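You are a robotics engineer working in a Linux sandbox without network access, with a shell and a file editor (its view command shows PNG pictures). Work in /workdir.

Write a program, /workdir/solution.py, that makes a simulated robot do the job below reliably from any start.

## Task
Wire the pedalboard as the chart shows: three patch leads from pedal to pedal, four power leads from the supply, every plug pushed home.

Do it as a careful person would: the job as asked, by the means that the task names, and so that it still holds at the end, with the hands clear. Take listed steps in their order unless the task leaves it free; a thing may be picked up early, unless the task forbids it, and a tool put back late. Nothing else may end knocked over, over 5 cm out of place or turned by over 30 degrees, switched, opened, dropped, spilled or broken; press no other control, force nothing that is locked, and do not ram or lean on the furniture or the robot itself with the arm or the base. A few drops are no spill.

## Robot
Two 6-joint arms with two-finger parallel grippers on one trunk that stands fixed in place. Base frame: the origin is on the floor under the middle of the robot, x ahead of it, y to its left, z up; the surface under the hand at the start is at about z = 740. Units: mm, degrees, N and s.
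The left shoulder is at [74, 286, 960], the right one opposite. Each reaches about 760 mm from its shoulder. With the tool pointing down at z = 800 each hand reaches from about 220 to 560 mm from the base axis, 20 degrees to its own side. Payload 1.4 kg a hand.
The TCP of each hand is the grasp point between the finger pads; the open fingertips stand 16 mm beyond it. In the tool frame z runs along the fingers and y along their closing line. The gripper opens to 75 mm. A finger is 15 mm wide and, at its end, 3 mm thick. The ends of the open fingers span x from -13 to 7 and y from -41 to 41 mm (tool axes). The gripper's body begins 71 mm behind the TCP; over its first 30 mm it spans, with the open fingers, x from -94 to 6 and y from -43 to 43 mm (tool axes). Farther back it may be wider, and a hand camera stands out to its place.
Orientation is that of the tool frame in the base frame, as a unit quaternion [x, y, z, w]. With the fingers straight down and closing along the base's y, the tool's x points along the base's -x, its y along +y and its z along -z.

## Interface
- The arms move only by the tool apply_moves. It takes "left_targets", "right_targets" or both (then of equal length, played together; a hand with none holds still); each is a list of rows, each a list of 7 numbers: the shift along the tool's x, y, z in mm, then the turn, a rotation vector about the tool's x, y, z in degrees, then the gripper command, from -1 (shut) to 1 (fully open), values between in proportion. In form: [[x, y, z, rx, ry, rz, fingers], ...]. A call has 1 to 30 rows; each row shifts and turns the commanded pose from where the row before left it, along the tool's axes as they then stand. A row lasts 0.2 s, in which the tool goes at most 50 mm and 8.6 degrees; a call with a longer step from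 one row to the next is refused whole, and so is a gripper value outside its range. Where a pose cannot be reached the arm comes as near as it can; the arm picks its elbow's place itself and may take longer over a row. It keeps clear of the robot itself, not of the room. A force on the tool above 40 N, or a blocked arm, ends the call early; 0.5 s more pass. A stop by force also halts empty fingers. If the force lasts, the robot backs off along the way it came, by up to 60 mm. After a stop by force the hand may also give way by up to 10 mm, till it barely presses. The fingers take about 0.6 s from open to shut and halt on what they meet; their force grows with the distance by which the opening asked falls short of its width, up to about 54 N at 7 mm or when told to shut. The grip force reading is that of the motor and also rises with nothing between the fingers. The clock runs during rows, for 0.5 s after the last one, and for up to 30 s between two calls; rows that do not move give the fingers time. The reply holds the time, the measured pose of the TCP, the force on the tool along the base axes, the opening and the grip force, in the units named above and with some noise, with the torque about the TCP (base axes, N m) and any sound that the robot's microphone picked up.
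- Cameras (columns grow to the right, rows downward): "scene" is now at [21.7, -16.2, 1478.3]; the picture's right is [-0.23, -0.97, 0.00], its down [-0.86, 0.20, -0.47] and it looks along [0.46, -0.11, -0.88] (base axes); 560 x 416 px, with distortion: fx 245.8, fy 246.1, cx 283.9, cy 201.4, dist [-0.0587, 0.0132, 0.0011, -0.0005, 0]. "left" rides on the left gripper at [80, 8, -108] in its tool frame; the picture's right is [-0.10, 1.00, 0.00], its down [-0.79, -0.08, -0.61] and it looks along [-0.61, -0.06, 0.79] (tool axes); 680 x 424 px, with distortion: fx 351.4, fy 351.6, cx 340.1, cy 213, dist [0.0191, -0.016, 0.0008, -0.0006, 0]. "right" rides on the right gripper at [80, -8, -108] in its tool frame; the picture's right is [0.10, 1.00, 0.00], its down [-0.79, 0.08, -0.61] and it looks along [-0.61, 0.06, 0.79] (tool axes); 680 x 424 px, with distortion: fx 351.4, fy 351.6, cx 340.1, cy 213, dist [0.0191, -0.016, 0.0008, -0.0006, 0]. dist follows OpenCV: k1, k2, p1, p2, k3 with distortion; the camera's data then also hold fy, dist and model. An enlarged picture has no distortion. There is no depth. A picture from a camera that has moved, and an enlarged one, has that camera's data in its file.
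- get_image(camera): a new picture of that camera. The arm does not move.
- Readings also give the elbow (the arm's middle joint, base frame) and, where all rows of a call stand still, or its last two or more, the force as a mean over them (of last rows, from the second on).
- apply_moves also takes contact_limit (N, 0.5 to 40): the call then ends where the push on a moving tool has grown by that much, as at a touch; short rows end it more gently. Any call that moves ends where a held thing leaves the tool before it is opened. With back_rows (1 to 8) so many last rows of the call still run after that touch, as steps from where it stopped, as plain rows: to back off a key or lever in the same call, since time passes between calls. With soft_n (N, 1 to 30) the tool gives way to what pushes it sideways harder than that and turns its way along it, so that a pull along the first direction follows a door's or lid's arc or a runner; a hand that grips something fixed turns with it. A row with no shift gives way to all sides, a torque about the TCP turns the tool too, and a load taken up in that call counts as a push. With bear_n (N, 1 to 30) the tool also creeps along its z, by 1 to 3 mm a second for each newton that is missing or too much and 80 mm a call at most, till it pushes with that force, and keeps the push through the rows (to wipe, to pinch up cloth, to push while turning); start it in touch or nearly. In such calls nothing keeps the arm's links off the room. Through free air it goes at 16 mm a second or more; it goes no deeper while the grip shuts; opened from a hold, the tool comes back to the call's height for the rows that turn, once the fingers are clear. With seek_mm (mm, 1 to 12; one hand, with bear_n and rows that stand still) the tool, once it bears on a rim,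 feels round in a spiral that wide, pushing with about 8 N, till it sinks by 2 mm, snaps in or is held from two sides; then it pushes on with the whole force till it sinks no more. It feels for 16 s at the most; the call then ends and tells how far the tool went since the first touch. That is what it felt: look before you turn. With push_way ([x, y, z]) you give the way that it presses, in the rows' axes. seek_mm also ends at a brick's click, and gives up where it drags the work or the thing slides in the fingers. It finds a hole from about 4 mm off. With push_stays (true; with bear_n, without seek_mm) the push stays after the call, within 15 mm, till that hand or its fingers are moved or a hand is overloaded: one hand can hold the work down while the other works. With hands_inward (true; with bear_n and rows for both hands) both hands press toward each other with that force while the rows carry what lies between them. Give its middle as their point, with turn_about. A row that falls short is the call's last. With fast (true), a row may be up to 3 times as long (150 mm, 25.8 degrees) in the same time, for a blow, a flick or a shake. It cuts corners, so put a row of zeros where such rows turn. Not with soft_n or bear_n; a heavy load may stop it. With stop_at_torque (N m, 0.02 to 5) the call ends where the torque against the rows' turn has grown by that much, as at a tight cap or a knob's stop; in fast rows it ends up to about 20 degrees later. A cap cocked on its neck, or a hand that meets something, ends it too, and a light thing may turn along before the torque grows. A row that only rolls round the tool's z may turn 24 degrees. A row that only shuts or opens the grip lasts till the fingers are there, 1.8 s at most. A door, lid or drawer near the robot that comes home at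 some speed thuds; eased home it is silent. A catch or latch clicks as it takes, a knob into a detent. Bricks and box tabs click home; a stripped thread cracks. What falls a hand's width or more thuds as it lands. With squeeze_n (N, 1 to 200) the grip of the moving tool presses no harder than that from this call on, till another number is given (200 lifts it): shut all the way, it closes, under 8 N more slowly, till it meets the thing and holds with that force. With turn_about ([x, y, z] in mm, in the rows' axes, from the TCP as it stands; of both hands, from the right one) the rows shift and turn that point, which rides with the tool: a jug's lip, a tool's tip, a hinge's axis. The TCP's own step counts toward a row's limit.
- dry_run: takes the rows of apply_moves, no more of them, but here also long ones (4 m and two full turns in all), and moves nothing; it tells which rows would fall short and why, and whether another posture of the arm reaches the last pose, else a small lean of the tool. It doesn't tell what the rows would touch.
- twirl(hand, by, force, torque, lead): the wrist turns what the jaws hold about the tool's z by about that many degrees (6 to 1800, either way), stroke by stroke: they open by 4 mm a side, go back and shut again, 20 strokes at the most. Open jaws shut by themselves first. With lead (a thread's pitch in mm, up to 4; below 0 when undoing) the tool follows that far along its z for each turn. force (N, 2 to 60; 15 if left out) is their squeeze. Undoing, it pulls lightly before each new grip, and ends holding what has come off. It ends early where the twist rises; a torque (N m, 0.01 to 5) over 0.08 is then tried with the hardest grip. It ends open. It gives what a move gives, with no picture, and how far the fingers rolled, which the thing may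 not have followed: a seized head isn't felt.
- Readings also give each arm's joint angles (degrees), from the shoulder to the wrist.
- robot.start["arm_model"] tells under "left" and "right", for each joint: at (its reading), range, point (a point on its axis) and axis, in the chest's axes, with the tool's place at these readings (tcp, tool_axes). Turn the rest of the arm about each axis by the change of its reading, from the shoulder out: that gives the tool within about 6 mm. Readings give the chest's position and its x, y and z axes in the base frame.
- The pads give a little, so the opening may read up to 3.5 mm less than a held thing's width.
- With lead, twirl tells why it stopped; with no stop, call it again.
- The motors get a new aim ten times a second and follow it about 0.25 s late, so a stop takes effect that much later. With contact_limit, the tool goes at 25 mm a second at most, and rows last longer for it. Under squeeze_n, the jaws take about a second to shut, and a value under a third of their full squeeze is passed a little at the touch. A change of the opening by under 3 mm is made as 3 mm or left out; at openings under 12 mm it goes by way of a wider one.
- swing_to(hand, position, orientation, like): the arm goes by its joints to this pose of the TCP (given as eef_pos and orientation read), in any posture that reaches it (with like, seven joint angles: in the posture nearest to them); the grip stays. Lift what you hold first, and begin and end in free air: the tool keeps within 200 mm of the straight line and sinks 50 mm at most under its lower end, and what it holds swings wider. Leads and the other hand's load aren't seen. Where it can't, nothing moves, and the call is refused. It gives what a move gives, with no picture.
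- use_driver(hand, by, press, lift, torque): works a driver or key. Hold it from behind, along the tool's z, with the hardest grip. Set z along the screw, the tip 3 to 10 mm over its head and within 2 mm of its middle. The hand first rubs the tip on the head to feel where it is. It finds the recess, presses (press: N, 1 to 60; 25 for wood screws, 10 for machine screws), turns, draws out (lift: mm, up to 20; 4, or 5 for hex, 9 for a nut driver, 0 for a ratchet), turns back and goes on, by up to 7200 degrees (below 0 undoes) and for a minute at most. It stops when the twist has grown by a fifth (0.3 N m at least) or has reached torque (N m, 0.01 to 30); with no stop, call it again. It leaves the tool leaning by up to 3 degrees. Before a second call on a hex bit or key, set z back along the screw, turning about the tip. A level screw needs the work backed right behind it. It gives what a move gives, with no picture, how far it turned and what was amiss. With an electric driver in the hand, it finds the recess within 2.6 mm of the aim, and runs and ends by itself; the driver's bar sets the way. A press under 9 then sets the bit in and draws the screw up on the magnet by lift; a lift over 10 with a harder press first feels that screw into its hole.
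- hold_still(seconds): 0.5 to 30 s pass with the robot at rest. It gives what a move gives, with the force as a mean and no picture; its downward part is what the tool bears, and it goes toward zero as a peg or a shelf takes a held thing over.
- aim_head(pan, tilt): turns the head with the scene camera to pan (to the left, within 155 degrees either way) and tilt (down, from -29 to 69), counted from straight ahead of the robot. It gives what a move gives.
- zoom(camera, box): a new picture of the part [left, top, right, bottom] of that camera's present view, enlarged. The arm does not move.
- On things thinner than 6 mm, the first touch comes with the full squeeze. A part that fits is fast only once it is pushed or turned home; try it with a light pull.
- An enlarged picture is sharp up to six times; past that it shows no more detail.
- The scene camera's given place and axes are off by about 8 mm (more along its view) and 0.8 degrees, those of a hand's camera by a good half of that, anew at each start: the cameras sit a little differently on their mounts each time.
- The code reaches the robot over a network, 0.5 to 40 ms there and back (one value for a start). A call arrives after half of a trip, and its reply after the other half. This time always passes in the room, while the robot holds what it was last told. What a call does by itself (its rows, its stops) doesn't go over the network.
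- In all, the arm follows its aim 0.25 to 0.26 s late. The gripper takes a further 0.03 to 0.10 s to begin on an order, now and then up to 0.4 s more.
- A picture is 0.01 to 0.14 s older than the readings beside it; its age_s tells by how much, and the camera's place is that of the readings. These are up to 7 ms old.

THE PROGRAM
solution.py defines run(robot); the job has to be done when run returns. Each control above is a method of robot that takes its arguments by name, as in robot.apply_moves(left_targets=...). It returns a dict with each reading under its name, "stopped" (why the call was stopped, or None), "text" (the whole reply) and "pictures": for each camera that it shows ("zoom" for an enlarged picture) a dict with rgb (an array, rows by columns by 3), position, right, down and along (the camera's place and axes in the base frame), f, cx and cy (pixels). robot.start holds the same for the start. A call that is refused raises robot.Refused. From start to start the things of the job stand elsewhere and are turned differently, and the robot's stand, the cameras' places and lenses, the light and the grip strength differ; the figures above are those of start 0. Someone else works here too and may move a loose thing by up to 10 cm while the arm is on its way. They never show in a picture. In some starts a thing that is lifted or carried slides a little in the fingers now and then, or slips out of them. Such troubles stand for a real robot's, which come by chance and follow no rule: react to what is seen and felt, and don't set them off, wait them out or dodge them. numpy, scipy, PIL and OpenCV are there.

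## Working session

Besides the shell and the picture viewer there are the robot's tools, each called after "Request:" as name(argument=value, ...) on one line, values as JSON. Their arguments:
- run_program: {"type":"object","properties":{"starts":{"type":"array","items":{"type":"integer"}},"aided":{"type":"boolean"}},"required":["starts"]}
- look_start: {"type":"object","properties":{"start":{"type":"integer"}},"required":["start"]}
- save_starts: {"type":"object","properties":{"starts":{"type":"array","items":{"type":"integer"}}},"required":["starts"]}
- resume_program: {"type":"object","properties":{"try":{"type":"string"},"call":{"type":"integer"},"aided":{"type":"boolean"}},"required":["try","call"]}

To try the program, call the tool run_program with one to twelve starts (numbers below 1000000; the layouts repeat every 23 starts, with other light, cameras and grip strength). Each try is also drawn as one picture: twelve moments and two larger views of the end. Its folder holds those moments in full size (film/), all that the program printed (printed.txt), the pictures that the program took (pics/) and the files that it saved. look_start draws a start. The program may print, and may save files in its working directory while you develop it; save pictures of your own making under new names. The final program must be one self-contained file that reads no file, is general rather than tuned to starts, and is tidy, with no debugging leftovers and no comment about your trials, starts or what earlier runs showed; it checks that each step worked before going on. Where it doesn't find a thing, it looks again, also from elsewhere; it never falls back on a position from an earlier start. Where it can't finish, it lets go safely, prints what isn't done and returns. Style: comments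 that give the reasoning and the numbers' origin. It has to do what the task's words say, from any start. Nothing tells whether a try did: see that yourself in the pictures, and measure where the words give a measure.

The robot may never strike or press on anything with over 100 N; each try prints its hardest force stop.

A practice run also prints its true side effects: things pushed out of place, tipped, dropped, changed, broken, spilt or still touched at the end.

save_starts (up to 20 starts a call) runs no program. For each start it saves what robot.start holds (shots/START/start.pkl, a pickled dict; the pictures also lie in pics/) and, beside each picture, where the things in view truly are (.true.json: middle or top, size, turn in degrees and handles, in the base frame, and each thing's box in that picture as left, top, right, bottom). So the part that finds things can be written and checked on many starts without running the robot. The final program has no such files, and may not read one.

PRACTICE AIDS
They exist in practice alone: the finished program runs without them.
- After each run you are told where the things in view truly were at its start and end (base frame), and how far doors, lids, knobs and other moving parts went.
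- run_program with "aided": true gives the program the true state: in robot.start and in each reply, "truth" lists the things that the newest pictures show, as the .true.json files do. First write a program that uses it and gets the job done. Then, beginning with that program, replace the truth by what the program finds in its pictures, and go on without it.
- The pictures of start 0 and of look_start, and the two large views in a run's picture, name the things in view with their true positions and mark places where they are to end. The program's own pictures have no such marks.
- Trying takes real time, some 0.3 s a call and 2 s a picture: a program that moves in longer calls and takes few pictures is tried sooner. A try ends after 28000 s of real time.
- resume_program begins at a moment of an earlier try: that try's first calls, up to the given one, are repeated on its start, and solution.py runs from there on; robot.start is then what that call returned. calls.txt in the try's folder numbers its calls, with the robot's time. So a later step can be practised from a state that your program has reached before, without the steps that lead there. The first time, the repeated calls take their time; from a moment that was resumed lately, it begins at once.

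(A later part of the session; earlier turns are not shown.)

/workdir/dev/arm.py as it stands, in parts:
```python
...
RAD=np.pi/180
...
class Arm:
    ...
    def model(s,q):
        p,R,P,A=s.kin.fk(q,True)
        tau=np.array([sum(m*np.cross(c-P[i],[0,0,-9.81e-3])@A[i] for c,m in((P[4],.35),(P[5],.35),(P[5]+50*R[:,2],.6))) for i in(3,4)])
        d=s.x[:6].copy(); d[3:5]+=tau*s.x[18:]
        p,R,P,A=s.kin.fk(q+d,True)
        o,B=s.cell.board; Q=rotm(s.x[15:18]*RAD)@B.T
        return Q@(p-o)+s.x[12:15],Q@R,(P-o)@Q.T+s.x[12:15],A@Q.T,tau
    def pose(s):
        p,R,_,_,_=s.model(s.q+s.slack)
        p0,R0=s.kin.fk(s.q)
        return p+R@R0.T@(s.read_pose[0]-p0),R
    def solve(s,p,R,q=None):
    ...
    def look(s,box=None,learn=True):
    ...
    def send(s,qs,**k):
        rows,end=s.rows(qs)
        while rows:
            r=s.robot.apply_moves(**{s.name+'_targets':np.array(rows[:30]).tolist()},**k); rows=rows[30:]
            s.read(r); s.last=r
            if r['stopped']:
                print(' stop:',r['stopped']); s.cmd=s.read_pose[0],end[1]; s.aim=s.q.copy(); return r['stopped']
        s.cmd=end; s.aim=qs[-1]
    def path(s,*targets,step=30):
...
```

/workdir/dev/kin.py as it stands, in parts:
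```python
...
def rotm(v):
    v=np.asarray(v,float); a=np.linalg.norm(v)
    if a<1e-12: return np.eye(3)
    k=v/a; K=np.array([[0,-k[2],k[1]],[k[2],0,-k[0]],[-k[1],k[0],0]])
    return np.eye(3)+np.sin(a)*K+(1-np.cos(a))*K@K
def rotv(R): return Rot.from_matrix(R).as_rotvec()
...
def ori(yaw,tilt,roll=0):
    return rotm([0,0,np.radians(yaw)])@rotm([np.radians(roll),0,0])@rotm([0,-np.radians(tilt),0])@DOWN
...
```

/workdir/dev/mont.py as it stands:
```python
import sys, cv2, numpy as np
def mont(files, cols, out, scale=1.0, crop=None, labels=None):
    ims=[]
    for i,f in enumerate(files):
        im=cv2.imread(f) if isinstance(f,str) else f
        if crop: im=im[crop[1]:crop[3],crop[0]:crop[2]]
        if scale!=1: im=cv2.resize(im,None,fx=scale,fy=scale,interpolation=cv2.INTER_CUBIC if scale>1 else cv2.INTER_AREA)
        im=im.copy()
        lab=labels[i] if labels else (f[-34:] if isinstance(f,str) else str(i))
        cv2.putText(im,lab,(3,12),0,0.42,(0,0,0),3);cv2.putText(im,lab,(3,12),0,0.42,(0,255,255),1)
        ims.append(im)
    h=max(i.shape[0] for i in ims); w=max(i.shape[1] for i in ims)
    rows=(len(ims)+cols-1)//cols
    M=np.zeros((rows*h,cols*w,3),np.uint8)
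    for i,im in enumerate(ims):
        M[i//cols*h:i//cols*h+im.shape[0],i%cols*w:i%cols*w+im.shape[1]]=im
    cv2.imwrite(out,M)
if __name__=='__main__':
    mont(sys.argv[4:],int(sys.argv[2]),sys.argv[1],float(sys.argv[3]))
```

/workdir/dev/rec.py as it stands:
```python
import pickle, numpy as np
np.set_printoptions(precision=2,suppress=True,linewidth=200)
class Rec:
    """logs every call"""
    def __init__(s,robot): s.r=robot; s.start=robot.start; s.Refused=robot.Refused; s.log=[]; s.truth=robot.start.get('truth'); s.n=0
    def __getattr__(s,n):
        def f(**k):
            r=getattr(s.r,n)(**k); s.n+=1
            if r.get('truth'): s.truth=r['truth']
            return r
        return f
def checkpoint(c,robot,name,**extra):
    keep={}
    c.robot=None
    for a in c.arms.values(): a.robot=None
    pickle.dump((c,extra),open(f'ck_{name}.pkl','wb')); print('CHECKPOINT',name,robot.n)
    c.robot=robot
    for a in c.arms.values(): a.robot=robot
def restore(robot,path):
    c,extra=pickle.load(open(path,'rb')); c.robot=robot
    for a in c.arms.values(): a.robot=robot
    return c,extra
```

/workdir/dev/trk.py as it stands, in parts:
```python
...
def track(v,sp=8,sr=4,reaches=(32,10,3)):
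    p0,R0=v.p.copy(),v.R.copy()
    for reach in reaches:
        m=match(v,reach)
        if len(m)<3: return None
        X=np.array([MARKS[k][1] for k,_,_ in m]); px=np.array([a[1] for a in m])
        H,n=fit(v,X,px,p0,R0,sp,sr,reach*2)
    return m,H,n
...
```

Request:
resume_program(try="009_start0", call=23, aided=true)

```text
start 0: the program crashed; ended at 105 s after 57 calls; force stops 0; side effects: none; picture: runs/017_start0/film.png
truly, at the start (base frame, mm): orange patch lead middle [298.0, 83.0, 743.0]; orange patch plug middle [319.0, 184.0, 746.0], turned -54.0 degrees; orange patch plug middle [281.0, -19.0, 747.0], turned 136.0 degrees; orange patch lead middle [313.0, -253.0, 743.0]; orange patch plug middle [321.0, -151.0, 746.0], turned -164.0 degrees; orange patch plug middle [305.0, -356.0, 746.0], turned -164.0 degrees; blue patch lead middle [276.0, 11.0, 743.0]; blue patch plug middle [274.0, 193.0, 746.0], turned 168.0 degrees; blue patch plug middle [278.0, -166.0, 746.0], turned -165.0 degrees; black power lead middle [356.0, 87.0, 742.0]; black power plug middle [372.0, 238.0, 745.0], turned -176.0 degrees; black power plug middle [340.0, -64.0, 745.0], turned -176.0 degrees; white power lead middle [441.0, -301.0, 742.0]; white power plug middle [442.0, -192.0, 745.0], turned -167.0 degrees; white power plug middle [440.0, -410.0, 745.0], turned -169.0 degrees; white power lead middle [459.0, 19.0, 742.0]
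truly, at the end (base frame, mm): orange patch lead middle [298.0, 83.0, 743.0]; orange patch plug middle [319.0, 184.0, 746.0], turned -54.0 degrees; orange patch plug middle [281.0, -19.0, 747.0], turned 136.0 degrees; orange patch lead middle [433.0, -305.0, 765.0]; orange patch plug middle [532.0, -288.0, 781.0], turned -93.0 degrees; orange patch plug middle [337.0, -337.0, 747.0], turned 174.0 degrees; blue patch lead middle [276.0, 11.0, 743.0]; blue patch plug middle [274.0, 193.0, 746.0], turned 168.0 degrees; blue patch plug middle [278.0, -166.0, 746.0], turned -165.0 degrees; black power lead middle [356.0, 87.0, 742.0]; black power plug middle [372.0, 238.0, 745.0], turned -176.0 degrees; black power plug middle [340.0, -64.0, 745.0], turned -176.0 degrees; white power lead middle [441.0, -301.0, 742.0]; white power plug middle [442.0, -192.0, 745.0], turned -167.0 degrees; white power plug middle [440.0, -410.0, 745.0], turned -169.0 degrees; white power lead middle [459.0, 19.0, 742.0]
.7] [-0.09  0.44 -0.06] res [-1.3 -0.2 -0.5] [-0.06  0.38 -0.04]
orange in (array([ -15.9, -168. ,    0. ]), 90)
12 tip [  20.2 -168.2   -0.2] rot [-0.1 -0.   0. ] F [-3.1 -0.9 -2.9] []
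15 tip [  20.8 -168.3   -0.8] rot [-0.1 -0.2  0.1] F [-5.2 -0.6 -1.9] []
18 tip [  21.2 -168.3   -0.6] rot [-0.1  0.1  0.2] F [-5.1  0.2 -1.4] []
21 tip [  36.5 -168.9    2.6] rot [-0.8 -3.1  1.1] F [-0.1 -1.6 -5.7] []
24 tip [  47.1 -170.6    2. ] rot [-1.6 -2.4  1.9] F [-4.3 -2.8 -2.8] []
slack tip [  45.8 -171.4    0.8] rot [-1.8 -2.1  2.2] F [ 3.3 -0.4  0.3] []
no board None
orange home (array([  11.9, -173.5,    0. ]), 89)
no board None
orange open (array([  11.9, -173.5,    0. ]), 90)
no board None
orange off (array([  11.9, -173.5,    0. ]), 90)
 path margin -0.3810360434793978 [ 38.  32.  86.  76. 114. 118.]
 path margin -10.070935052374324 [ 40.  35.  82.  81. 112. 128.]
 path margin -19.22546741147275 [ 42.  37.  79.  85. 109. 137.]
 path margin -27.88981229836253 [ 44.  40.  75.  89. 105. 146.]
 path margin -27.925392710764555 [ 44.  41.  79.  84. 105. 146.]
 path margin -27.9610560174807 [ 44.  43.  82.  79. 105. 146.]
 path margin -27.996772434265267 [ 44.  46.  84.  75. 105. 146.]
no board None
Traceback (most recent call last):
  File "solution.py", line 24, in run
    a.width=26; a.go((a.pose()[0]*[1,1,0]+[0,0,110],a.pose()[1]),(T+[0,0,120],R),(T+[0,0,40],R),still=2); pics('hover',P)
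                                                                                                          ~~~~^^^^^^^^^^^
  File "solution.py", line 21, in pics
    z=a.look(box,learn=False); data.append((name,tag,v,z,a.pose(),truth(),a.opening)); print(name,tag,truth())
  File "/workdir/dev/arm.py", line 55, in look
    r=s.robot.get_image(camera=s.name) if box is None else s.robot.zoom(camera=s.name,box=[float(b) for b in box])
                                                           ~~~~~~~~~~~~^^^^^^^^^^^^^^^^^^^^^^^^^^^^^^^^^^^^^^^^^^^
  File "/workdir/dev/rec.py", line 8, in f
    r=getattr(s.r,n)(**k); s.n+=1
Refused: -225.98007004428143 is not a number from 0 to 424
```

```bash
cd /workdir; grep -v "^ look" runs/017_start0/printed.txt | cut -c1-200
```

```text
orange hover (array([-191.8,  -25.8,  -35. ]), 90)
 home 1 [ 0.1 -0.4  0.7]
orange down (array([-191.8,  -25.8,  -35. ]), 90)
grip 12.1 54.2 [-0.21  0.02  0.29]
orange shut (array([-190.8,  -25.8,  -34. ]), 90)
orange lift (array([-194.8,  -26.6,   21. ]), 90)
orange stage (array([ -65.8, -164.5,   39. ]), 90)
 home 5 [-1.1 -0.1 -0.5]
orange pre (array([ -37.8, -165.9,   -2. ]), 90)
CHECKPOINT orange 50
touch tip [  -1.8 -167.9   -2.3] rot [-0.   0.3  0.1] F [-1.2 -0.6  0.2] []
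2 tip [   3.1 -168.     0.9] rot [-0.2 -0.6  0.1] F [-2.1  0.9 -0.8] []
3 tip [   8.4 -168.3    1.2] rot [-0.3 -0.8  0. ] F [-2.1 -1.1 -1.7] []
3 tip [  11.6 -168.9    0.9] rot [-0.3 -0.4  0. ] F [-3.1  0.8 -2.1] []
4 tip [  13.3 -168.4    1.5] rot [-0.3 -0.3  0.1] F [-1.9  0.  -3.8] []
4 tip [  13.1 -168.1    1.3] rot [-0.3 -0.2  0.1] F [-4.   0.5 -1.4] []
6 tip [  13.8 -168.1    1.6] rot [-0.2 -0.1  0.1] F [-5.5 -0.8 -0.7] []
6 tip [  14.5 -167.7    1.3] rot [-0.2 -0.1  0.1] F [-10.5   0.4   1.3] []
8 tip [  17.6 -167.7    2.2] rot [-0.1 -0.5  0.1] F [-7.7 -1.1 -2.8] []
8 tip [  20.6 -168.4    2.1] rot [-0.1 -0.6  0.1] F [-7.4 -1.2 -1.1] []
orange in (array([ -15.9, -168. ,    0. ]), 90)
12 tip [  20.2 -168.2   -0.2] rot [-0.1 -0.   0. ] F [-3.1 -0.9 -2.9] []
15 tip [  20.8 -168.3   -0.8] rot [-0.1 -0.2  0.1] F [-5.2 -0.6 -1.9] []
18 tip [  21.2 -168.3   -0.6] rot [-0.1  0.1  0.2] F [-5.1  0.2 -1.4] []
21 tip [  36.5 -168.9    2.6] rot [-0.8 -3.1  1.1] F [-0.1 -1.6 -5.7] []
24 tip [  47.1 -170.6    2. ] rot [-1.6 -2.4  1.9] F [-4.3 -2.8 -2.8] []
slack tip [  45.8 -171.4    0.8] rot [-1.8 -2.1  2.2] F [ 3.3 -0.4  0.3] []
no board None
orange home (array([  11.9, -173.5,    0. ]), 89)
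no board None
orange open (array([  11.9, -173.5,    0. ]), 90)
no board None
orange off (array([  11.9, -173.5,    0. ]), 90)
 path margin -0.3810360434793978 [ 38.  32.  86.  76. 114. 118.]
 path margin -10.070935052374324 [ 40.  35.  82.  81. 112. 128.]
 path margin -19.22546741147275 [ 42.  37.  79.  85. 109. 137.]
 path margin -27.88981229836253 [ 44.  40.  75.  89. 105. 146.]
 path margin -27.925392710764555 [ 44.  41.  79.  84. 105. 146.]
 path margin -27.9610560174807 [ 44.  43.  82.  79. 105. 146.]
 path margin -27.996772434265267 [ 44.  46.  84.  75. 105. 146.]
no board None
Traceback (most recent call last):
  File "solution.py", line 24, in run
    a.width=26; a.go((a.pose()[0]*[1,1,0]+[0,0,110],a.pose()[1]),(T+[0,0,120],R),(T+[0,0,40],R),still=2); pics('hover',P)
                                                                                                          ~~~~^^^^^^^^^^^
  File "solution.py", line 21, in pics
    z=a.look(box,learn=False); data.append((name,tag,v,z,a.pose(),truth(),a.opening)); print(name,tag,truth())
  File "/workdir/dev/arm.py", line 55, in look
    r=s.robot.get_image(camera=s.name) if box is None else s.robot.zoom(camera=s.name,box=[float(b) for b in box])
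                                                           ~~~~~~~~~~~~^^^^^^^^^^^^^^^^^^^^^^^^^^^^^^^^^^^^^^^^^^^
  File "/workdir/dev/rec.py", line 8, in f
    r=getattr(s.r,n)(**k); s.n+=1
Refused: -225.98007004428143 is not a number from 0 to 424
```

```bash
cd /workdir; P=runs/017_start0/pics; ls $P/*.png | tr '\n' ' '; python3 dev/mont.py dev/m1.png 3 0.75 $(ls $P/*.png | tail -11 | head -10)
```

```text
runs/017_start0/pics/037_right.png runs/017_start0/pics/038_zoom.png runs/017_start0/pics/041_right.png runs/017_start0/pics/042_zoom.png runs/017_start0/pics/044_right.png runs/017_start0/pics/045_zoom.png runs/017_start0/pics/048_right.png runs/017_start0/pics/049_zoom.png runs/017_start0/pics/051_right.png runs/017_start0/pics/052_zoom.png runs/017_start0/pics/054_right.png runs/017_start0/pics/062_right.png runs/017_start0/pics/063_zoom.png runs/017_start0/pics/076_right.png runs/017_start0/pics/077_zoom.png runs/017_start0/pics/088_right.png runs/017_start0/pics/089_zoom.png runs/017_start0/pics/091_right.png runs/017_start0/pics/092_zoom.png runs/017_start0/pics/095_right.png runs/017_start0/pics/096_zoom.png runs/017_start0/pics/098_right.png 
```

View /workdir/dev/m1.png

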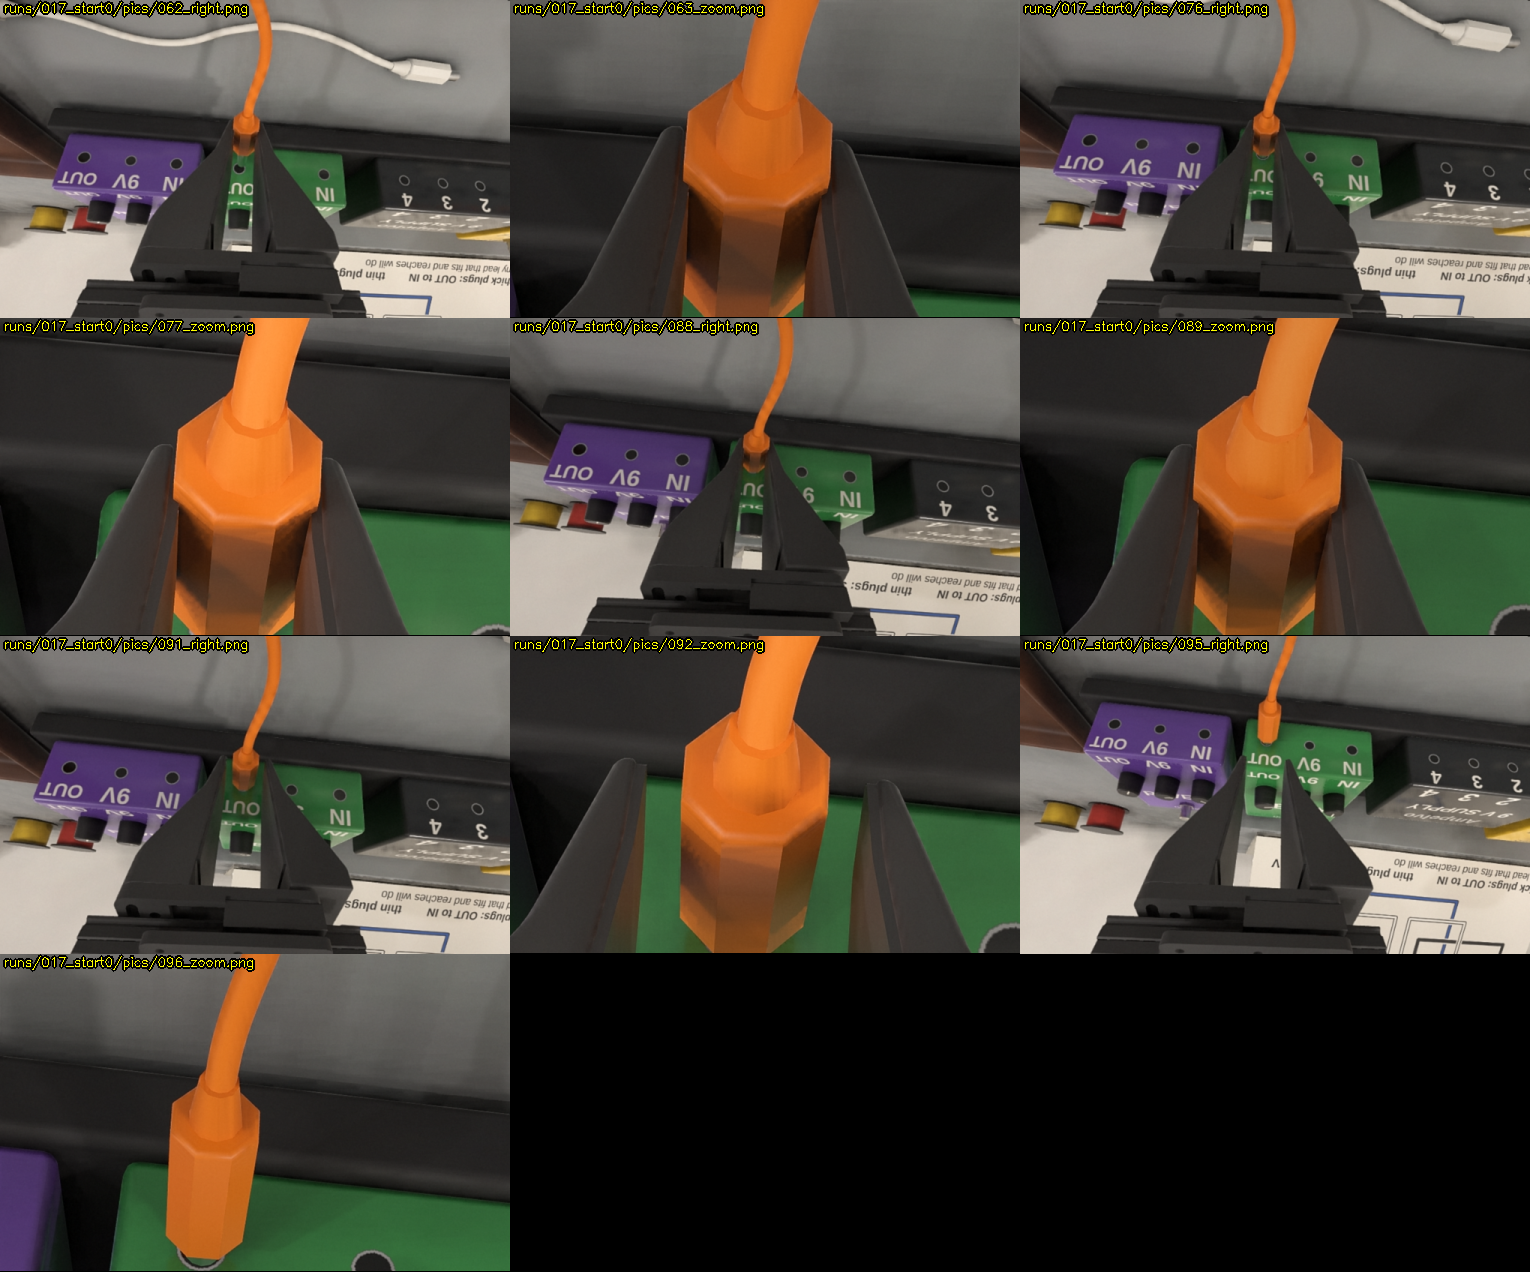

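```bash
cd /workdir; cat > dev/t2.py <<'EOF'
import sys; sys.path.insert(0,'/workdir/dev')
from arm import *
import pickle, copy
np.set_printoptions(precision=2,suppress=True,linewidth=200)
D=pickle.load(open('runs/017_start0/data.pkl','rb'))
for name,tag,v,z,(p,R),tr,op in D[5:]:
    p0,R0=v.p.copy(),v.R.copy()
    a=track(v,sp=30,sr=5,reaches=(32,32,10,3))
    Q=v.R@R0.T; f=lambda X:v.p+Q@(X-p0)
    print(tag,(a[2]<3).sum(),'shift',v.p-p0,rotv(Q)/RAD,'truth',tr,'-> in moved board',f(tr[0]),'tcp',f(p))
EOF
OMP_NUM_THREADS=1 python3 dev/t2.py
```

```text
pre 17 shift [0.88 0.55 2.47] [-0.05  0.77  0.02] truth (array([ -37.8, -165.9,   -2. ]), 90) -> in moved board [ -37.85 -165.37   -1.4 ] tcp [ -56.92 -167.53   11.15]
in 19 shift [-0.9  -0.18  0.85] [-0.07  0.85 -0.05] truth (array([ -15.9, -168. ,    0. ]), 90) -> in moved board [ -17.81 -168.39   -1.2 ] tcp [ -34.61 -169.04   10.6 ]
home 17 shift [-23.01  12.36   1.06] [-0.06  0.51 -3.14] truth (array([  11.9, -173.5,    0. ]), 89) -> in moved board [ -11.63 -169.     -0.22] tcp [ -31.35 -167.6    10.58]
open 17 shift [-23.02  12.17   0.99] [-0.05  0.49 -3.17] truth (array([  11.9, -173.5,    0. ]), 90) -> in moved board [ -11.63 -169.25   -0.23] tcp [ -31.34 -167.65   10.55]
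off 27 shift [-23.39  13.13   0.4 ] [-0.04  0.17 -3.06] truth (array([  11.9, -173.5,    0. ]), 90) -> in moved board [ -11.74 -168.54   -0.06] tcp [ -41.08 -167.23   48.8 ]
```

```bash
cd /workdir; cat > solution.py <<'EOF'
import sys; sys.path.insert(0,'/workdir/dev')
from arm import *
from rec import *
def tb(P):
    o,B=np.array([514.5,-115.2,781]),rotm([0,0,2.95*RAD]); return (np.array(P)-o)@B+[3.3,0,0]
def say(r): return [l for l in r['text'].split('\n') if not l.startswith(('left','right','t:','chest','head'))]
K=np.array([80,80,80,10,10,10])*RAD
LAG=np.array([.25,.38,.2,.3,.3,.25])
def run(robot):
    robot=Rec(robot); c,ex=restore(robot,'/workdir/runs/017_start0/ck_orange.pkl'); robot.n=50; tip=ex['tip']
    a=c.arms['right']; name='orange'
    def truth():
        a.look(learn=False)
        t=min([t for t in robot.truth if name in t['name'] and 'plug' in t['name']],key=lambda t:np.linalg.norm(tb(t['centre'])-a.pose()[0]))
        return tb(t['centre']).round(1).tolist(),t.get('tilt')
    S=np.array([0,-168,-.5]); R=ori(0,30)
    def where(tag,t=False):
        p,Q=a.pose(); print(tag,'tip',(p+Q@tip).round(1),'rot',(rotv(Q@R.T)/RAD).round(1),'F',a.force,'dq',(a.aim-a.q).round(1),say(a.last),truth() if t else ''); return p+Q@tip
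    def want(g,F):
        goal=a.solve(g-R@tip,R,a.q)[0]; _,_,P,A,_=a.model(goal)
        return goal+np.cross(A,g-P)@[F,0,0]/1000/K
    w=want(S+[3,0,0],0); w+=LAG*np.tanh((w-a.q)/.12); a.send([w,w]); x=where('touch')
    for F in (1,1,2,2,3,3,4,4,5,5,6,6,7,7,8,8,9,9,10,10,11,11,12,12):
        a.send([want(S+[x[0]+4,0,0],F)]*2); x=where(F,F>3)
        if a.last['stopped'] or 'snap' in a.last['text']: break
    else:
        for top in (14,14,16,16,18):
            Fs=[12]+[top]*5+[12,10]
            a.send([want(S+[x[0]+d,0,0],F) for F,d in zip(Fs,[3,4,5,6,7,8,6,4])]); x=where(top,True)
            if a.last['stopped'] or 'snap' in a.last['text']: break
    for F in (6,3,0,0):
        a.send([want(S+[x[0],0,0],F)]*2); x=where(F,True)
    a.look()
EOF
```

```text
(no output)
```

Request:
resume_program(try="017_start0", call=50, aided=true)

```text
start 0: the program ran to its end; ended at 112 s after 62 calls; force stops 0; side effects: pb patch b a is still touched; picture: runs/018_start0/film.png
truly, at the start (base frame, mm): orange patch lead middle [298.0, 83.0, 743.0]; orange patch plug middle [319.0, 184.0, 746.0], turned -54.0 degrees; orange patch plug middle [281.0, -19.0, 747.0], turned 136.0 degrees; orange patch lead middle [313.0, -253.0, 743.0]; orange patch plug middle [321.0, -151.0, 746.0], turned -164.0 degrees; orange patch plug middle [305.0, -356.0, 746.0], turned -164.0 degrees; blue patch lead middle [276.0, 11.0, 743.0]; blue patch plug middle [274.0, 193.0, 746.0], turned 168.0 degrees; blue patch plug middle [278.0, -166.0, 746.0], turned -165.0 degrees; black power lead middle [356.0, 87.0, 742.0]; black power plug middle [372.0, 238.0, 745.0], turned -176.0 degrees; black power plug middle [340.0, -64.0, 745.0], turned -176.0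 degrees; white power lead middle [441.0, -301.0, 742.0]; white power plug middle [442.0, -192.0, 745.0], turned -167.0 degrees; white power plug middle [440.0, -410.0, 745.0], turned -169.0 degrees; white power lead middle [459.0, 19.0, 742.0]
truly, at the end (base frame, mm): orange patch lead middle [298.0, 83.0, 743.0]; orange patch plug middle [319.0, 184.0, 746.0], turned -54.0 degrees; orange patch plug middle [281.0, -19.0, 747.0], turned 136.0 degrees; orange patch lead middle [415.0, -301.0, 765.0]; orange patch plug middle [512.0, -283.0, 781.0], turned -138.0 degrees; orange patch plug middle [324.0, -346.0, 747.0], turned 176.0 degrees; blue patch lead middle [276.0, 11.0, 743.0]; blue patch plug middle [274.0, 193.0, 746.0], turned 168.0 degrees; blue patch plug middle [278.0, -166.0, 746.0], turned -165.0 degrees; black power lead middle [356.0, 87.0, 742.0]; black power plug middle [372.0, 238.0, 745.0], turned -176.0 degrees; black power plug middle [340.0, -64.0, 745.0], turned -176.0 degrees; white power lead middle [441.0, -301.0, 742.0]; white power plug middle [442.0, -192.0, 745.0], turned -167.0 degrees; white power plug middle [440.0, -410.0, 745.0], turned -169.0 degrees; white power lead middle [459.0, 19.0, 742.0]
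 tip [  22.  -168.1    1.9] rot [-0.1  0.3  0.1] F [-12.9  -1.3   3.4] dq [ -0.   -0.5  -3.3 -14.5  -0.3   0. ] [] ([-14.9, -168.1, 0.0], 89)
10 tip [  22.3 -168.3    1.7] rot [-0.1  0.3  0.1] F [-13.3  -1.3   3.1] dq [ -0.1  -0.5  -3.4 -14.6  -0.3   0. ] [] ([-14.9, -168.1, 0.0], 89)
11 tip [  22.8 -168.     1.7] rot [-0.1  0.4  0.1] F [-15.1  -1.3   2.4] dq [ -0.1  -0.6  -3.6 -16.   -0.3   0. ] [] ([-14.9, -168.1, 0.0], 89)
11 tip [  22.8 -167.7    1.7] rot [-0.1  0.4  0. ] F [-16.   -0.8   2.2] dq [ -0.1  -0.6  -3.8 -16.   -0.4   0. ] [] ([-14.9, -168.1, 0.0], 89)
12 tip [  23.1 -167.8    2.2] rot [-0.   0.3  0.1] F [-16.6  -0.7   2.4] dq [  0.   -0.7  -4.  -17.4  -0.2   0.1] [] ([-14.9, -168.1, 0.0], 89)
12 tip [  23.1 -167.3    2.2] rot [-0.1  0.3  0.1] F [-17.1  -0.6   2.6] dq [  0.   -0.6  -4.1 -17.3  -0.3   0.1] [] ([-14.9, -168.1, 0.0], 89)
14 tip [  23.3 -167.9    1.6] rot [-0.1  1.  -0. ] F [-13.1  -1.    3. ] dq [ -0.1  -0.8  -2.6 -15.7  -0.4  -0.1] [] ([-13.9, -168.1, 1.0], 89)
14 tip [  23.1 -168.3    1.8] rot [-0.1  0.9 -0. ] F [-10.   -0.3   1.2] dq [ -0.1  -0.7  -2.6 -15.6  -0.4   0. ] [] ([-13.9, -168.1, 1.0], 89)
16 tip [  23.3 -168.2    1.7] rot [-0.1  1.   0.1] F [-9.6 -0.9  0.9] dq [  0.   -0.8  -2.6 -15.7  -0.3   0.1] [] ([-13.9, -168.1, 1.0], 89)
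16 tip [  23.5 -168.7    1.7] rot [-0.1  1.   0. ] F [-8.7  0.1  3.4] dq [ -0.1  -0.7  -2.6 -15.8  -0.4   0. ] [] ([-13.9, -168.1, 1.0], 89)
 stop: stopped in row 10 (right hand): the arm was blocked; the commanded pose is now the measured one
18 tip [  26.3 -168.8   -0.1] rot [-0.3  0.4 -0. ] F [ 0.4  0.3 -0.4] dq [0. 0. 0. 0. 0. 0.] ['stops so far: 1', 'stopped in row 10 (right hand): the arm was blocked; the commanded pose is now the measured one'] ([-7.8, -167.4, 0.0], 90)
6 tip [  25.9 -168.   -12.4] rot [-0.  17.2  0.1] F [-16.8  -0.4   0.5] dq [ -0.2 -12.8  24.1 -39.5  -0.6   0. ] ['stops so far: 1'] ([-7.8, -167.4, 0.0], 89)
3 tip [  25.3 -167.7  -12.5] rot [-0.1 17.2  0.2] F [-11.1  -0.7  -0.5] dq [ -0.3 -12.4  25.1 -35.5  -0.5   0. ] ['stops so far: 1'] ([-7.8, -167.4, 0.0], 89)
0 tip [  24.2 -168.3  -12.3] rot [-0.3 17.   0.1] F [ 3.2 -0.7  1.8] dq [ -0.4 -11.7  25.2 -30.7  -0.7   0. ] ['stops so far: 1'] ([-7.8, -167.4, 0.0], 89)
0 tip [  24.2 -168.5  -12.2] rot [-0.3 16.7  0.1] F [ 1.3 -0.4  0.7] dq [ -0.4 -11.6  24.9 -30.2  -0.7   0. ] ['stops so far: 1'] ([-7.8, -167.4, 0.0], 90)
 look right 18 inn [ 0.5 -0.3 -0.3] [-0.01  0.12 -0.08] res [ 0.3 -0.2 -0.1] [-0.02  0.11 -0.08]
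```

```bash
cd /workdir; cat runs/018_start0/printed.txt | cut -c1-220 | head -24
```

```text
touch tip [  -0.8 -167.4   -1.2] rot [-0.   0.2  0.1] F [-1.6  0.5  0.2] dq [-0.1  0.8 -1.   0.4  0.   0.2] [] 
1 tip [   2.5 -167.8    0.9] rot [-0.1 -0.2  0.2] F [-1.  -0.6  0.1] dq [-0.   0.2 -0.6 -1.2 -0.1  0.2] [] 
1 tip [   5.5 -168.6    0.5] rot [-0.3 -0.3  0.1] F [-0.7 -0.5 -1. ] dq [-0.1  0.3 -0.9 -1.  -0.3  0.2] [] 
2 tip [  11.  -168.6    0.6] rot [-0.3 -0.5  0.1] F [-0.7 -0.3 -1.9] dq [ 0.1 -0.2 -0.7 -2.3 -0.2  0.2] [] 
2 tip [  12.1 -168.3    0.5] rot [-0.3  0.3  0. ] F [-5.6 -0.4  0.4] dq [ 0.   0.3 -1.1 -3.1 -0.3  0.1] [] 
3 tip [  13.2 -169.     0.6] rot [-0.2  0.4  0. ] F [-6.2  0.   0.3] dq [ 0.   0.1 -1.2 -4.7 -0.2  0.1] [] 
3 tip [  13.2 -169.     0.6] rot [-0.2  0.4  0. ] F [-6.   0.8  1.5] dq [ 0.   0.3 -1.5 -4.6 -0.2  0.1] [] 
4 tip [  13.7 -168.4    0.5] rot [-0.2  0.5 -0.1] F [-9.2  0.2  2.5] dq [ 0.1  0.1 -1.5 -6.3 -0.2  0. ] [] ([-21.9, -167.7, 0.0], 89)
4 tip [  13.7 -168.7    0.7] rot [-0.2  0.8 -0.1] F [-5.9 -0.3  1.4] dq [ 0.   0.  -1.4 -6.7 -0.2  0. ] [] ([-21.9, -167.7, 1.0], 89)
5 tip [  14.2 -169.1    1.2] rot [-0.2  0.6 -0.1] F [-4.2 -0.3  0.9] dq [-0.1 -0.1 -1.7 -7.9 -0.3  0. ] [] ([-20.9, -167.8, 1.0], 89)
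5 tip [  14.2 -168.2    1.1] rot [-0.2  0.6 -0. ] F [-6.9 -0.5  2.2] dq [ 0.  -0.  -1.7 -8.  -0.3  0.1] [] ([-20.9, -167.8, 1.0], 89)
6 tip [  15.7 -168.6    1.2] rot [-0.2  0.3 -0. ] F [-6.6 -0.1  2. ] dq [-0.1 -0.2 -2.1 -8.8 -0.3  0.1] [] ([-19.9, -167.8, 0.0], 89)
6 tip [  18.1 -168.3    1.1] rot [-0.1  0.2  0. ] F [-7.3 -0.1 -0.1] dq [ 0.  -0.4 -2.  -8.7 -0.2  0.1] [] ([-17.9, -167.9, 0.0], 89)
7 tip [  20.4 -168.6    1.5] rot [-0.1 -0.1  0. ] F [-8.8  0.5 -0.1] dq [ 0.1 -0.3 -2.6 -9.7 -0.2  0.1] [] ([-15.9, -168.0, 0.0], 90)
7 tip [  20.8 -169.     1.6] rot [-0.1  0.4  0. ] F [-9.6 -1.3  2.3] dq [ -0.   -0.1  -2.5 -10.4  -0.2   0.1] [] ([-15.9, -168.0, 0.0], 89)
8 tip [  21.2 -168.3    1.8] rot [-0.1  0.4  0.1] F [-12.9  -0.6   0.7] dq [ -0.1  -0.3  -2.7 -11.9  -0.2   0. ] [] ([-14.9, -168.1, 0.0], 89)
8 tip [  21.2 -168.1    1.7] rot [-0.1  0.4  0.1] F [-10.5  -0.4   2.4] dq [ -0.   -0.2  -2.8 -11.9  -0.2   0. ] [] ([-14.9, -168.1, 0.0], 89)
9 tip [  21.5 -168.2    1.7] rot [-0.1  0.5  0.1] F [-12.5  -1.1   1.3] dq [ -0.   -0.5  -3.  -13.3  -0.2   0. ] [] ([-14.9, -168.1, 0.0], 89)
9 tip [  21.6 -168.1    1.6] rot [-0.1  0.5  0.1] F [-13.4  -0.4   1.8] dq [ -0.   -0.4  -3.1 -13.2  -0.2   0. ] [] ([-14.9, -168.1, 0.0], 89)
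10 tip [  22.  -168.1    1.9] rot [-0.1  0.3  0.1] F [-12.9  -1.3   3.4] dq [ -0.   -0.5  -3.3 -14.5  -0.3   0. ] [] ([-14.9, -168.1, 0.0], 89)
10 tip [  22.3 -168.3    1.7] rot [-0.1  0.3  0.1] F [-13.3  -1.3   3.1] dq [ -0.1  -0.5  -3.4 -14.6  -0.3   0. ] [] ([-14.9, -168.1, 0.0], 89)
11 tip [  22.8 -168.     1.7] rot [-0.1  0.4  0.1] F [-15.1  -1.3   2.4] dq [ -0.1  -0.6  -3.6 -16.   -0.3   0. ] [] ([-14.9, -168.1, 0.0], 89)
11 tip [  22.8 -167.7    1.7] rot [-0.1  0.4  0. ] F [-16.   -0.8   2.2] dq [ -0.1  -0.6  -3.8 -16.   -0.4   0. ] [] ([-14.9, -168.1, 0.0], 89)
12 tip [  23.1 -167.8    2.2] rot [-0.   0.3  0.1] F [-16.6  -0.7   2.4] dq [  0.   -0.7  -4.  -17.4  -0.2   0.1] [] ([-14.9, -168.1, 0.0], 89)
```

```bash
cd /workdir; P=runs/018_start0; ls $P/film; python3 -c "
import cv2,glob
f=sorted(glob.glob('$P/pics/*right.png'))
ims=[cv2.resize(cv2.imread(x)[110:250,240:420],None,fx=3,fy=3,interpolation=cv2.INTER_CUBIC) for x in (f[-7],f[-6],f[-1])]
import sys; sys.path.insert(0,'dev')
from mont import mont
ims.append(cv2.imread('runs/017_start0/pics/038_zoom.png'))
mont(ims,2,'dev/m1.png')"
```

```text
00_38s.png
01_44s.png
02_49s.png
03_61s.png
04_67s.png
05_73s.png
06_78s.png
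07_84s.png
08_90s.png
09_103s.png
10_109s.png
11_112s.png
```

View /workdir/dev/m1.png

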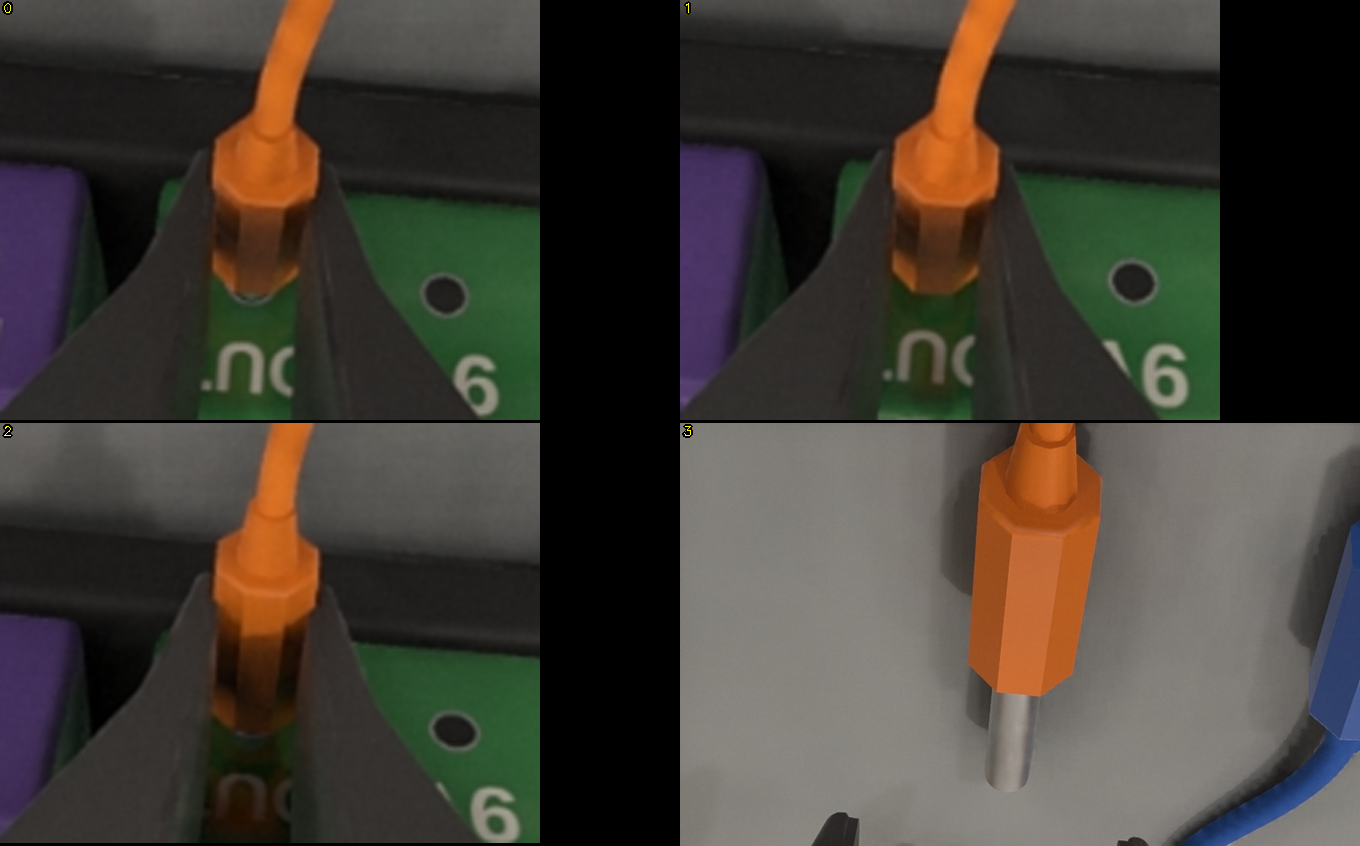

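View /workdir/runs/018_start0/film.png

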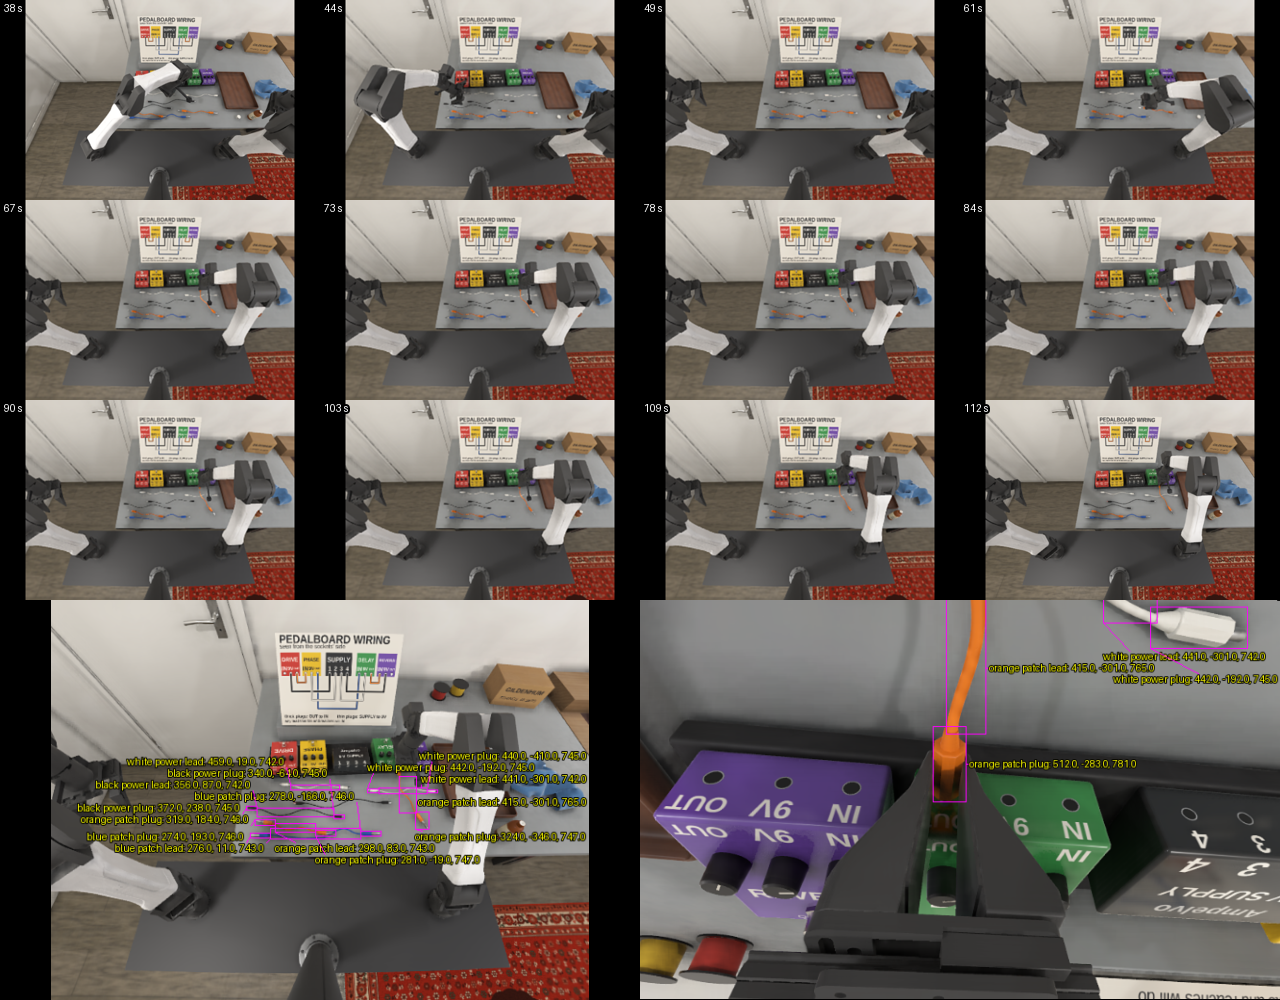

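```bash
cd /workdir; cat > solution.py <<'EOF'
import sys; sys.path.insert(0,'/workdir/dev')
from arm import *
from rec import *
def tb(P):
    o,B=np.array([514.5,-115.2,781]),rotm([0,0,2.95*RAD]); return (np.array(P)-o)@B+[3.3,0,0]
def say(r): return [l for l in r['text'].split('\n') if not l.startswith(('left','right','t:','chest','head'))]
K=np.array([80,80,80,10,10,10])*RAD
SAG=np.array([0,0,0,.3,.7,0])
LAG=np.array([.25,.38,.2,.3,.3,.25])
DOWNPART=.5
def run(robot):
    robot=Rec(robot); c,ex=restore(robot,'/workdir/runs/017_start0/ck_orange.pkl'); robot.n=50; tip=ex['tip']
    a=c.arms['right']; name='orange'
    def truth():
        a.look(learn=False)
        t=min([t for t in robot.truth if name in t['name'] and 'plug' in t['name']],key=lambda t:np.linalg.norm(tb(t['centre'])-a.pose()[0]))
        return (tb(t['centre'])+[33,0,0]).round(1).tolist(),t.get('tilt')
    S=np.array([0,-168,.3]); R=ori(0,30)
    def where(tag,t=False):
        p,Q=a.model(a.q+a.slack-SAG*K*(a.aim-a.q))[:2]
        print(tag,'tip',(p+Q@tip).round(1),'rot',(rotv(Q@R.T)/RAD).round(1),'F',a.force,'dq',(a.aim-a.q).round(1)[1:4],'lag',np.linalg.norm(a.cmd[0]-a.read_pose[0]).round(),say(a.last),truth() if t else ''); return p+Q@tip
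    def want(g,F):
        goal=a.solve(g-R@tip,R,a.q)[0]; _,_,P,A,_=a.model(goal)
        return goal+np.cross(A,S+[5,0,0]-P)@[F,0,-DOWNPART*F]/1000*(1/K+SAG)
    w=want(S+[3,0,-.8],0); w+=LAG*np.tanh((w-a.q)/.12); a.send([w,w]); x=where('touch')
    for F in (1,1,2,2,3,4,5,6,6,7,7,8,8,10,12,14,15,16,17,18,19,20,21,22,23,24,25,26):
        a.send([want(S+[x[0]+4,0,0],F)]*2); x=where(F,F>4)
        if a.last['stopped'] or 'snap' in a.last['text']: break
    else:
        for F in (15,6,0):
            a.send([want(S+[x[0],0,0],F)]*2); x=where(F,True)
    a.look()
EOF
```

```text
(no output)
```

Request:
resume_program(try="017_start0", call=50, aided=true)

```text
start 0: the program ran to its end; ended at 95 s after 42 calls; force stops 0; side effects: pb patch b a is still touched; picture: runs/019_start0/film.png
truly, at the start (base frame, mm): orange patch lead middle [298.0, 83.0, 743.0]; orange patch plug middle [319.0, 184.0, 746.0], turned -54.0 degrees; orange patch plug middle [281.0, -19.0, 747.0], turned 136.0 degrees; orange patch lead middle [313.0, -253.0, 743.0]; orange patch plug middle [321.0, -151.0, 746.0], turned -164.0 degrees; orange patch plug middle [305.0, -356.0, 746.0], turned -164.0 degrees; blue patch lead middle [276.0, 11.0, 743.0]; blue patch plug middle [274.0, 193.0, 746.0], turned 168.0 degrees; blue patch plug middle [278.0, -166.0, 746.0], turned -165.0 degrees; black power lead middle [356.0, 87.0, 742.0]; black power plug middle [372.0, 238.0, 745.0], turned -176.0 degrees; black power plug middle [340.0, -64.0, 745.0], turned -176.0 degrees; white power lead middle [441.0, -301.0, 742.0]; white power plug middle [442.0, -192.0, 745.0], turned -167.0 degrees; white power plug middle [440.0, -410.0, 745.0], turned -169.0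 degrees; white power lead middle [459.0, 19.0, 742.0]
truly, at the end (base frame, mm): orange patch lead middle [298.0, 83.0, 743.0]; orange patch plug middle [319.0, 184.0, 746.0], turned -54.0 degrees; orange patch plug middle [281.0, -19.0, 747.0], turned 136.0 degrees; orange patch lead middle [417.0, -301.0, 764.0]; orange patch plug middle [515.0, -283.0, 781.0], turned -19.0 degrees; orange patch plug middle [325.0, -344.0, 747.0], turned 177.0 degrees; blue patch lead middle [276.0, 11.0, 743.0]; blue patch plug middle [274.0, 193.0, 746.0], turned 168.0 degrees; blue patch plug middle [278.0, -166.0, 746.0], turned -165.0 degrees; black power lead middle [356.0, 87.0, 742.0]; black power plug middle [372.0, 238.0, 745.0], turned -176.0 degrees; black power plug middle [340.0, -64.0, 745.0], turned -176.0 degrees; white power lead middle [441.0, -301.0, 742.0]; white power plug middle [442.0, -192.0, 745.0], turned -167.0 degrees; white power plug middle [440.0, -410.0, 745.0], turned -169.0 degrees; white power lead middle [459.0, 19.0, 742.0]
 [-2.9  0.1  2.2] dq [ 0.4 -1.1 -3.2] lag 20.0 [] 
4 tip [  11.1 -168.6   -0.9] rot [-0.2  0.4 -0.1] F [-6.4  0.5  2.1] dq [ 0.5 -1.5 -4.2] lag 26.0 [] 
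5 tip [  11.9 -168.6   -0.3] rot [-0.2  0.3 -0.1] F [-6.4 -1.2  1.1] dq [ 0.5 -1.4 -5.2] lag 32.0 [] ([11.1, -167.7, 0.0], 90)
6 tip [  13.6 -168.2   -0.6] rot [-0.2  0.3  0.1] F [-6.7 -0.6  1.7] dq [ 0.3 -1.4 -6.2] lag 36.0 [] ([13.1, -167.8, 0.0], 90)
6 tip [  15.6 -168.3   -0.2] rot [-0.2  0.   0.1] F [-6.2  0.1  1.2] dq [ 0.4 -1.6 -6. ] lag 36.0 [] ([15.1, -167.9, 0.0], 90)
7 tip [  17.5 -168.3   -0.5] rot [-0.2 -0.1  0.1] F [-8.7 -0.7  1.9] dq [ 0.5 -2.  -6.7] lag 42.0 [] ([17.1, -168.0, 0.0], 90)
7 tip [  17.9 -168.3   -0.7] rot [-0.2  0.2  0.1] F [-8.5 -0.4  2.8] dq [ 0.6 -2.1 -7.1] lag 44.0 [] ([17.1, -168.0, 0.0], 90)
8 tip [  18.2 -168.4   -0.7] rot [-0.2  0.6  0.1] F [-9.7  0.6  2.5] dq [ 0.5 -1.8 -8.9] lag 49.0 [] ([18.1, -168.1, 0.0], 90)
8 tip [  18.2 -168.4   -0.7] rot [-0.2  0.6  0.1] F [-12.4  -0.2   4.4] dq [ 0.5 -1.9 -8.8] lag 49.0 [] ([18.1, -168.1, 0.0], 90)
10 tip [  18.8 -168.4   -0.2] rot [-0.1  0.5 -0. ] F [-12.2  -0.2   5. ] dq [  0.6  -2.1 -10.9] lag 61.0 [] ([18.1, -168.1, 0.0], 90)
12 tip [  18.7 -168.4   -0.7] rot [-0.1  0.6 -0. ] F [-15.5  -0.6   6.2] dq [  0.6  -2.6 -13.1] lag 73.0 [] ([18.1, -168.1, 0.0], 90)
14 tip [  19.3 -168.    -0.7] rot [-0.1  0.6  0.1] F [-14.8  -1.    6.3] dq [  0.6  -2.7 -15.3] lag 84.0 [] ([19.1, -168.1, 0.0], 90)
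15 tip [  19.9 -167.7   -0.8] rot [-0.1  0.6  0.1] F [-17.   -0.3   7.6] dq [  0.6  -2.9 -16.3] lag 90.0 [] ([19.1, -168.1, 0.0], 90)
16 tip [  20.1 -167.6   -0.7] rot [-0.1  0.5  0.2] F [-16.8   0.3   8.6] dq [  0.8  -3.3 -17.3] lag 96.0 [] ([19.1, -168.1, 0.0], 90)
17 tip [  19.9 -167.6   -0.8] rot [-0.1  0.6  0.2] F [-19.5  -0.8   8.3] dq [  0.8  -3.5 -18.4] lag 102.0 [] ([19.1, -168.1, 0.0], 90)
18 tip [  21.2 -167.7   -1.3] rot [-0.1  0.6  0.2] F [-18.6  -0.5   5.9] dq [  0.5  -3.3 -19.6] lag 106.0 [] ([21.1, -168.2, 0.0], 90)
19 tip [  24.2 -167.3   -0.9] rot [-0.2 -0.   0.2] F [-19.2  -0.8   8.5] dq [  0.6  -3.8 -19.7] lag 112.0 [] ([24.2, -167.4, 0.0], 91)
20 tip [  26.2 -167.3   -0.3] rot [-0.2 -0.2  0.1] F [-22.7  -0.9  10.5] dq [  0.9  -4.5 -20.6] lag 119.0 [] ([25.2, -167.4, 0.0], 91)
21 tip [  28.8 -167.3   -1.1] rot [-0.2 -0.   0.2] F [-21.3  -2.    8.3] dq [  0.7  -4.3 -22. ] lag 125.0 ['heard: snap'] ([28.2, -167.6, 0.0], 91)
 look right 20 inn [-3.8 -1.2 -0.5] [-0.21  0.66 -0.09] res [-2.7 -0.8 -0.2] [-0.16  0.58 -0.08]
```

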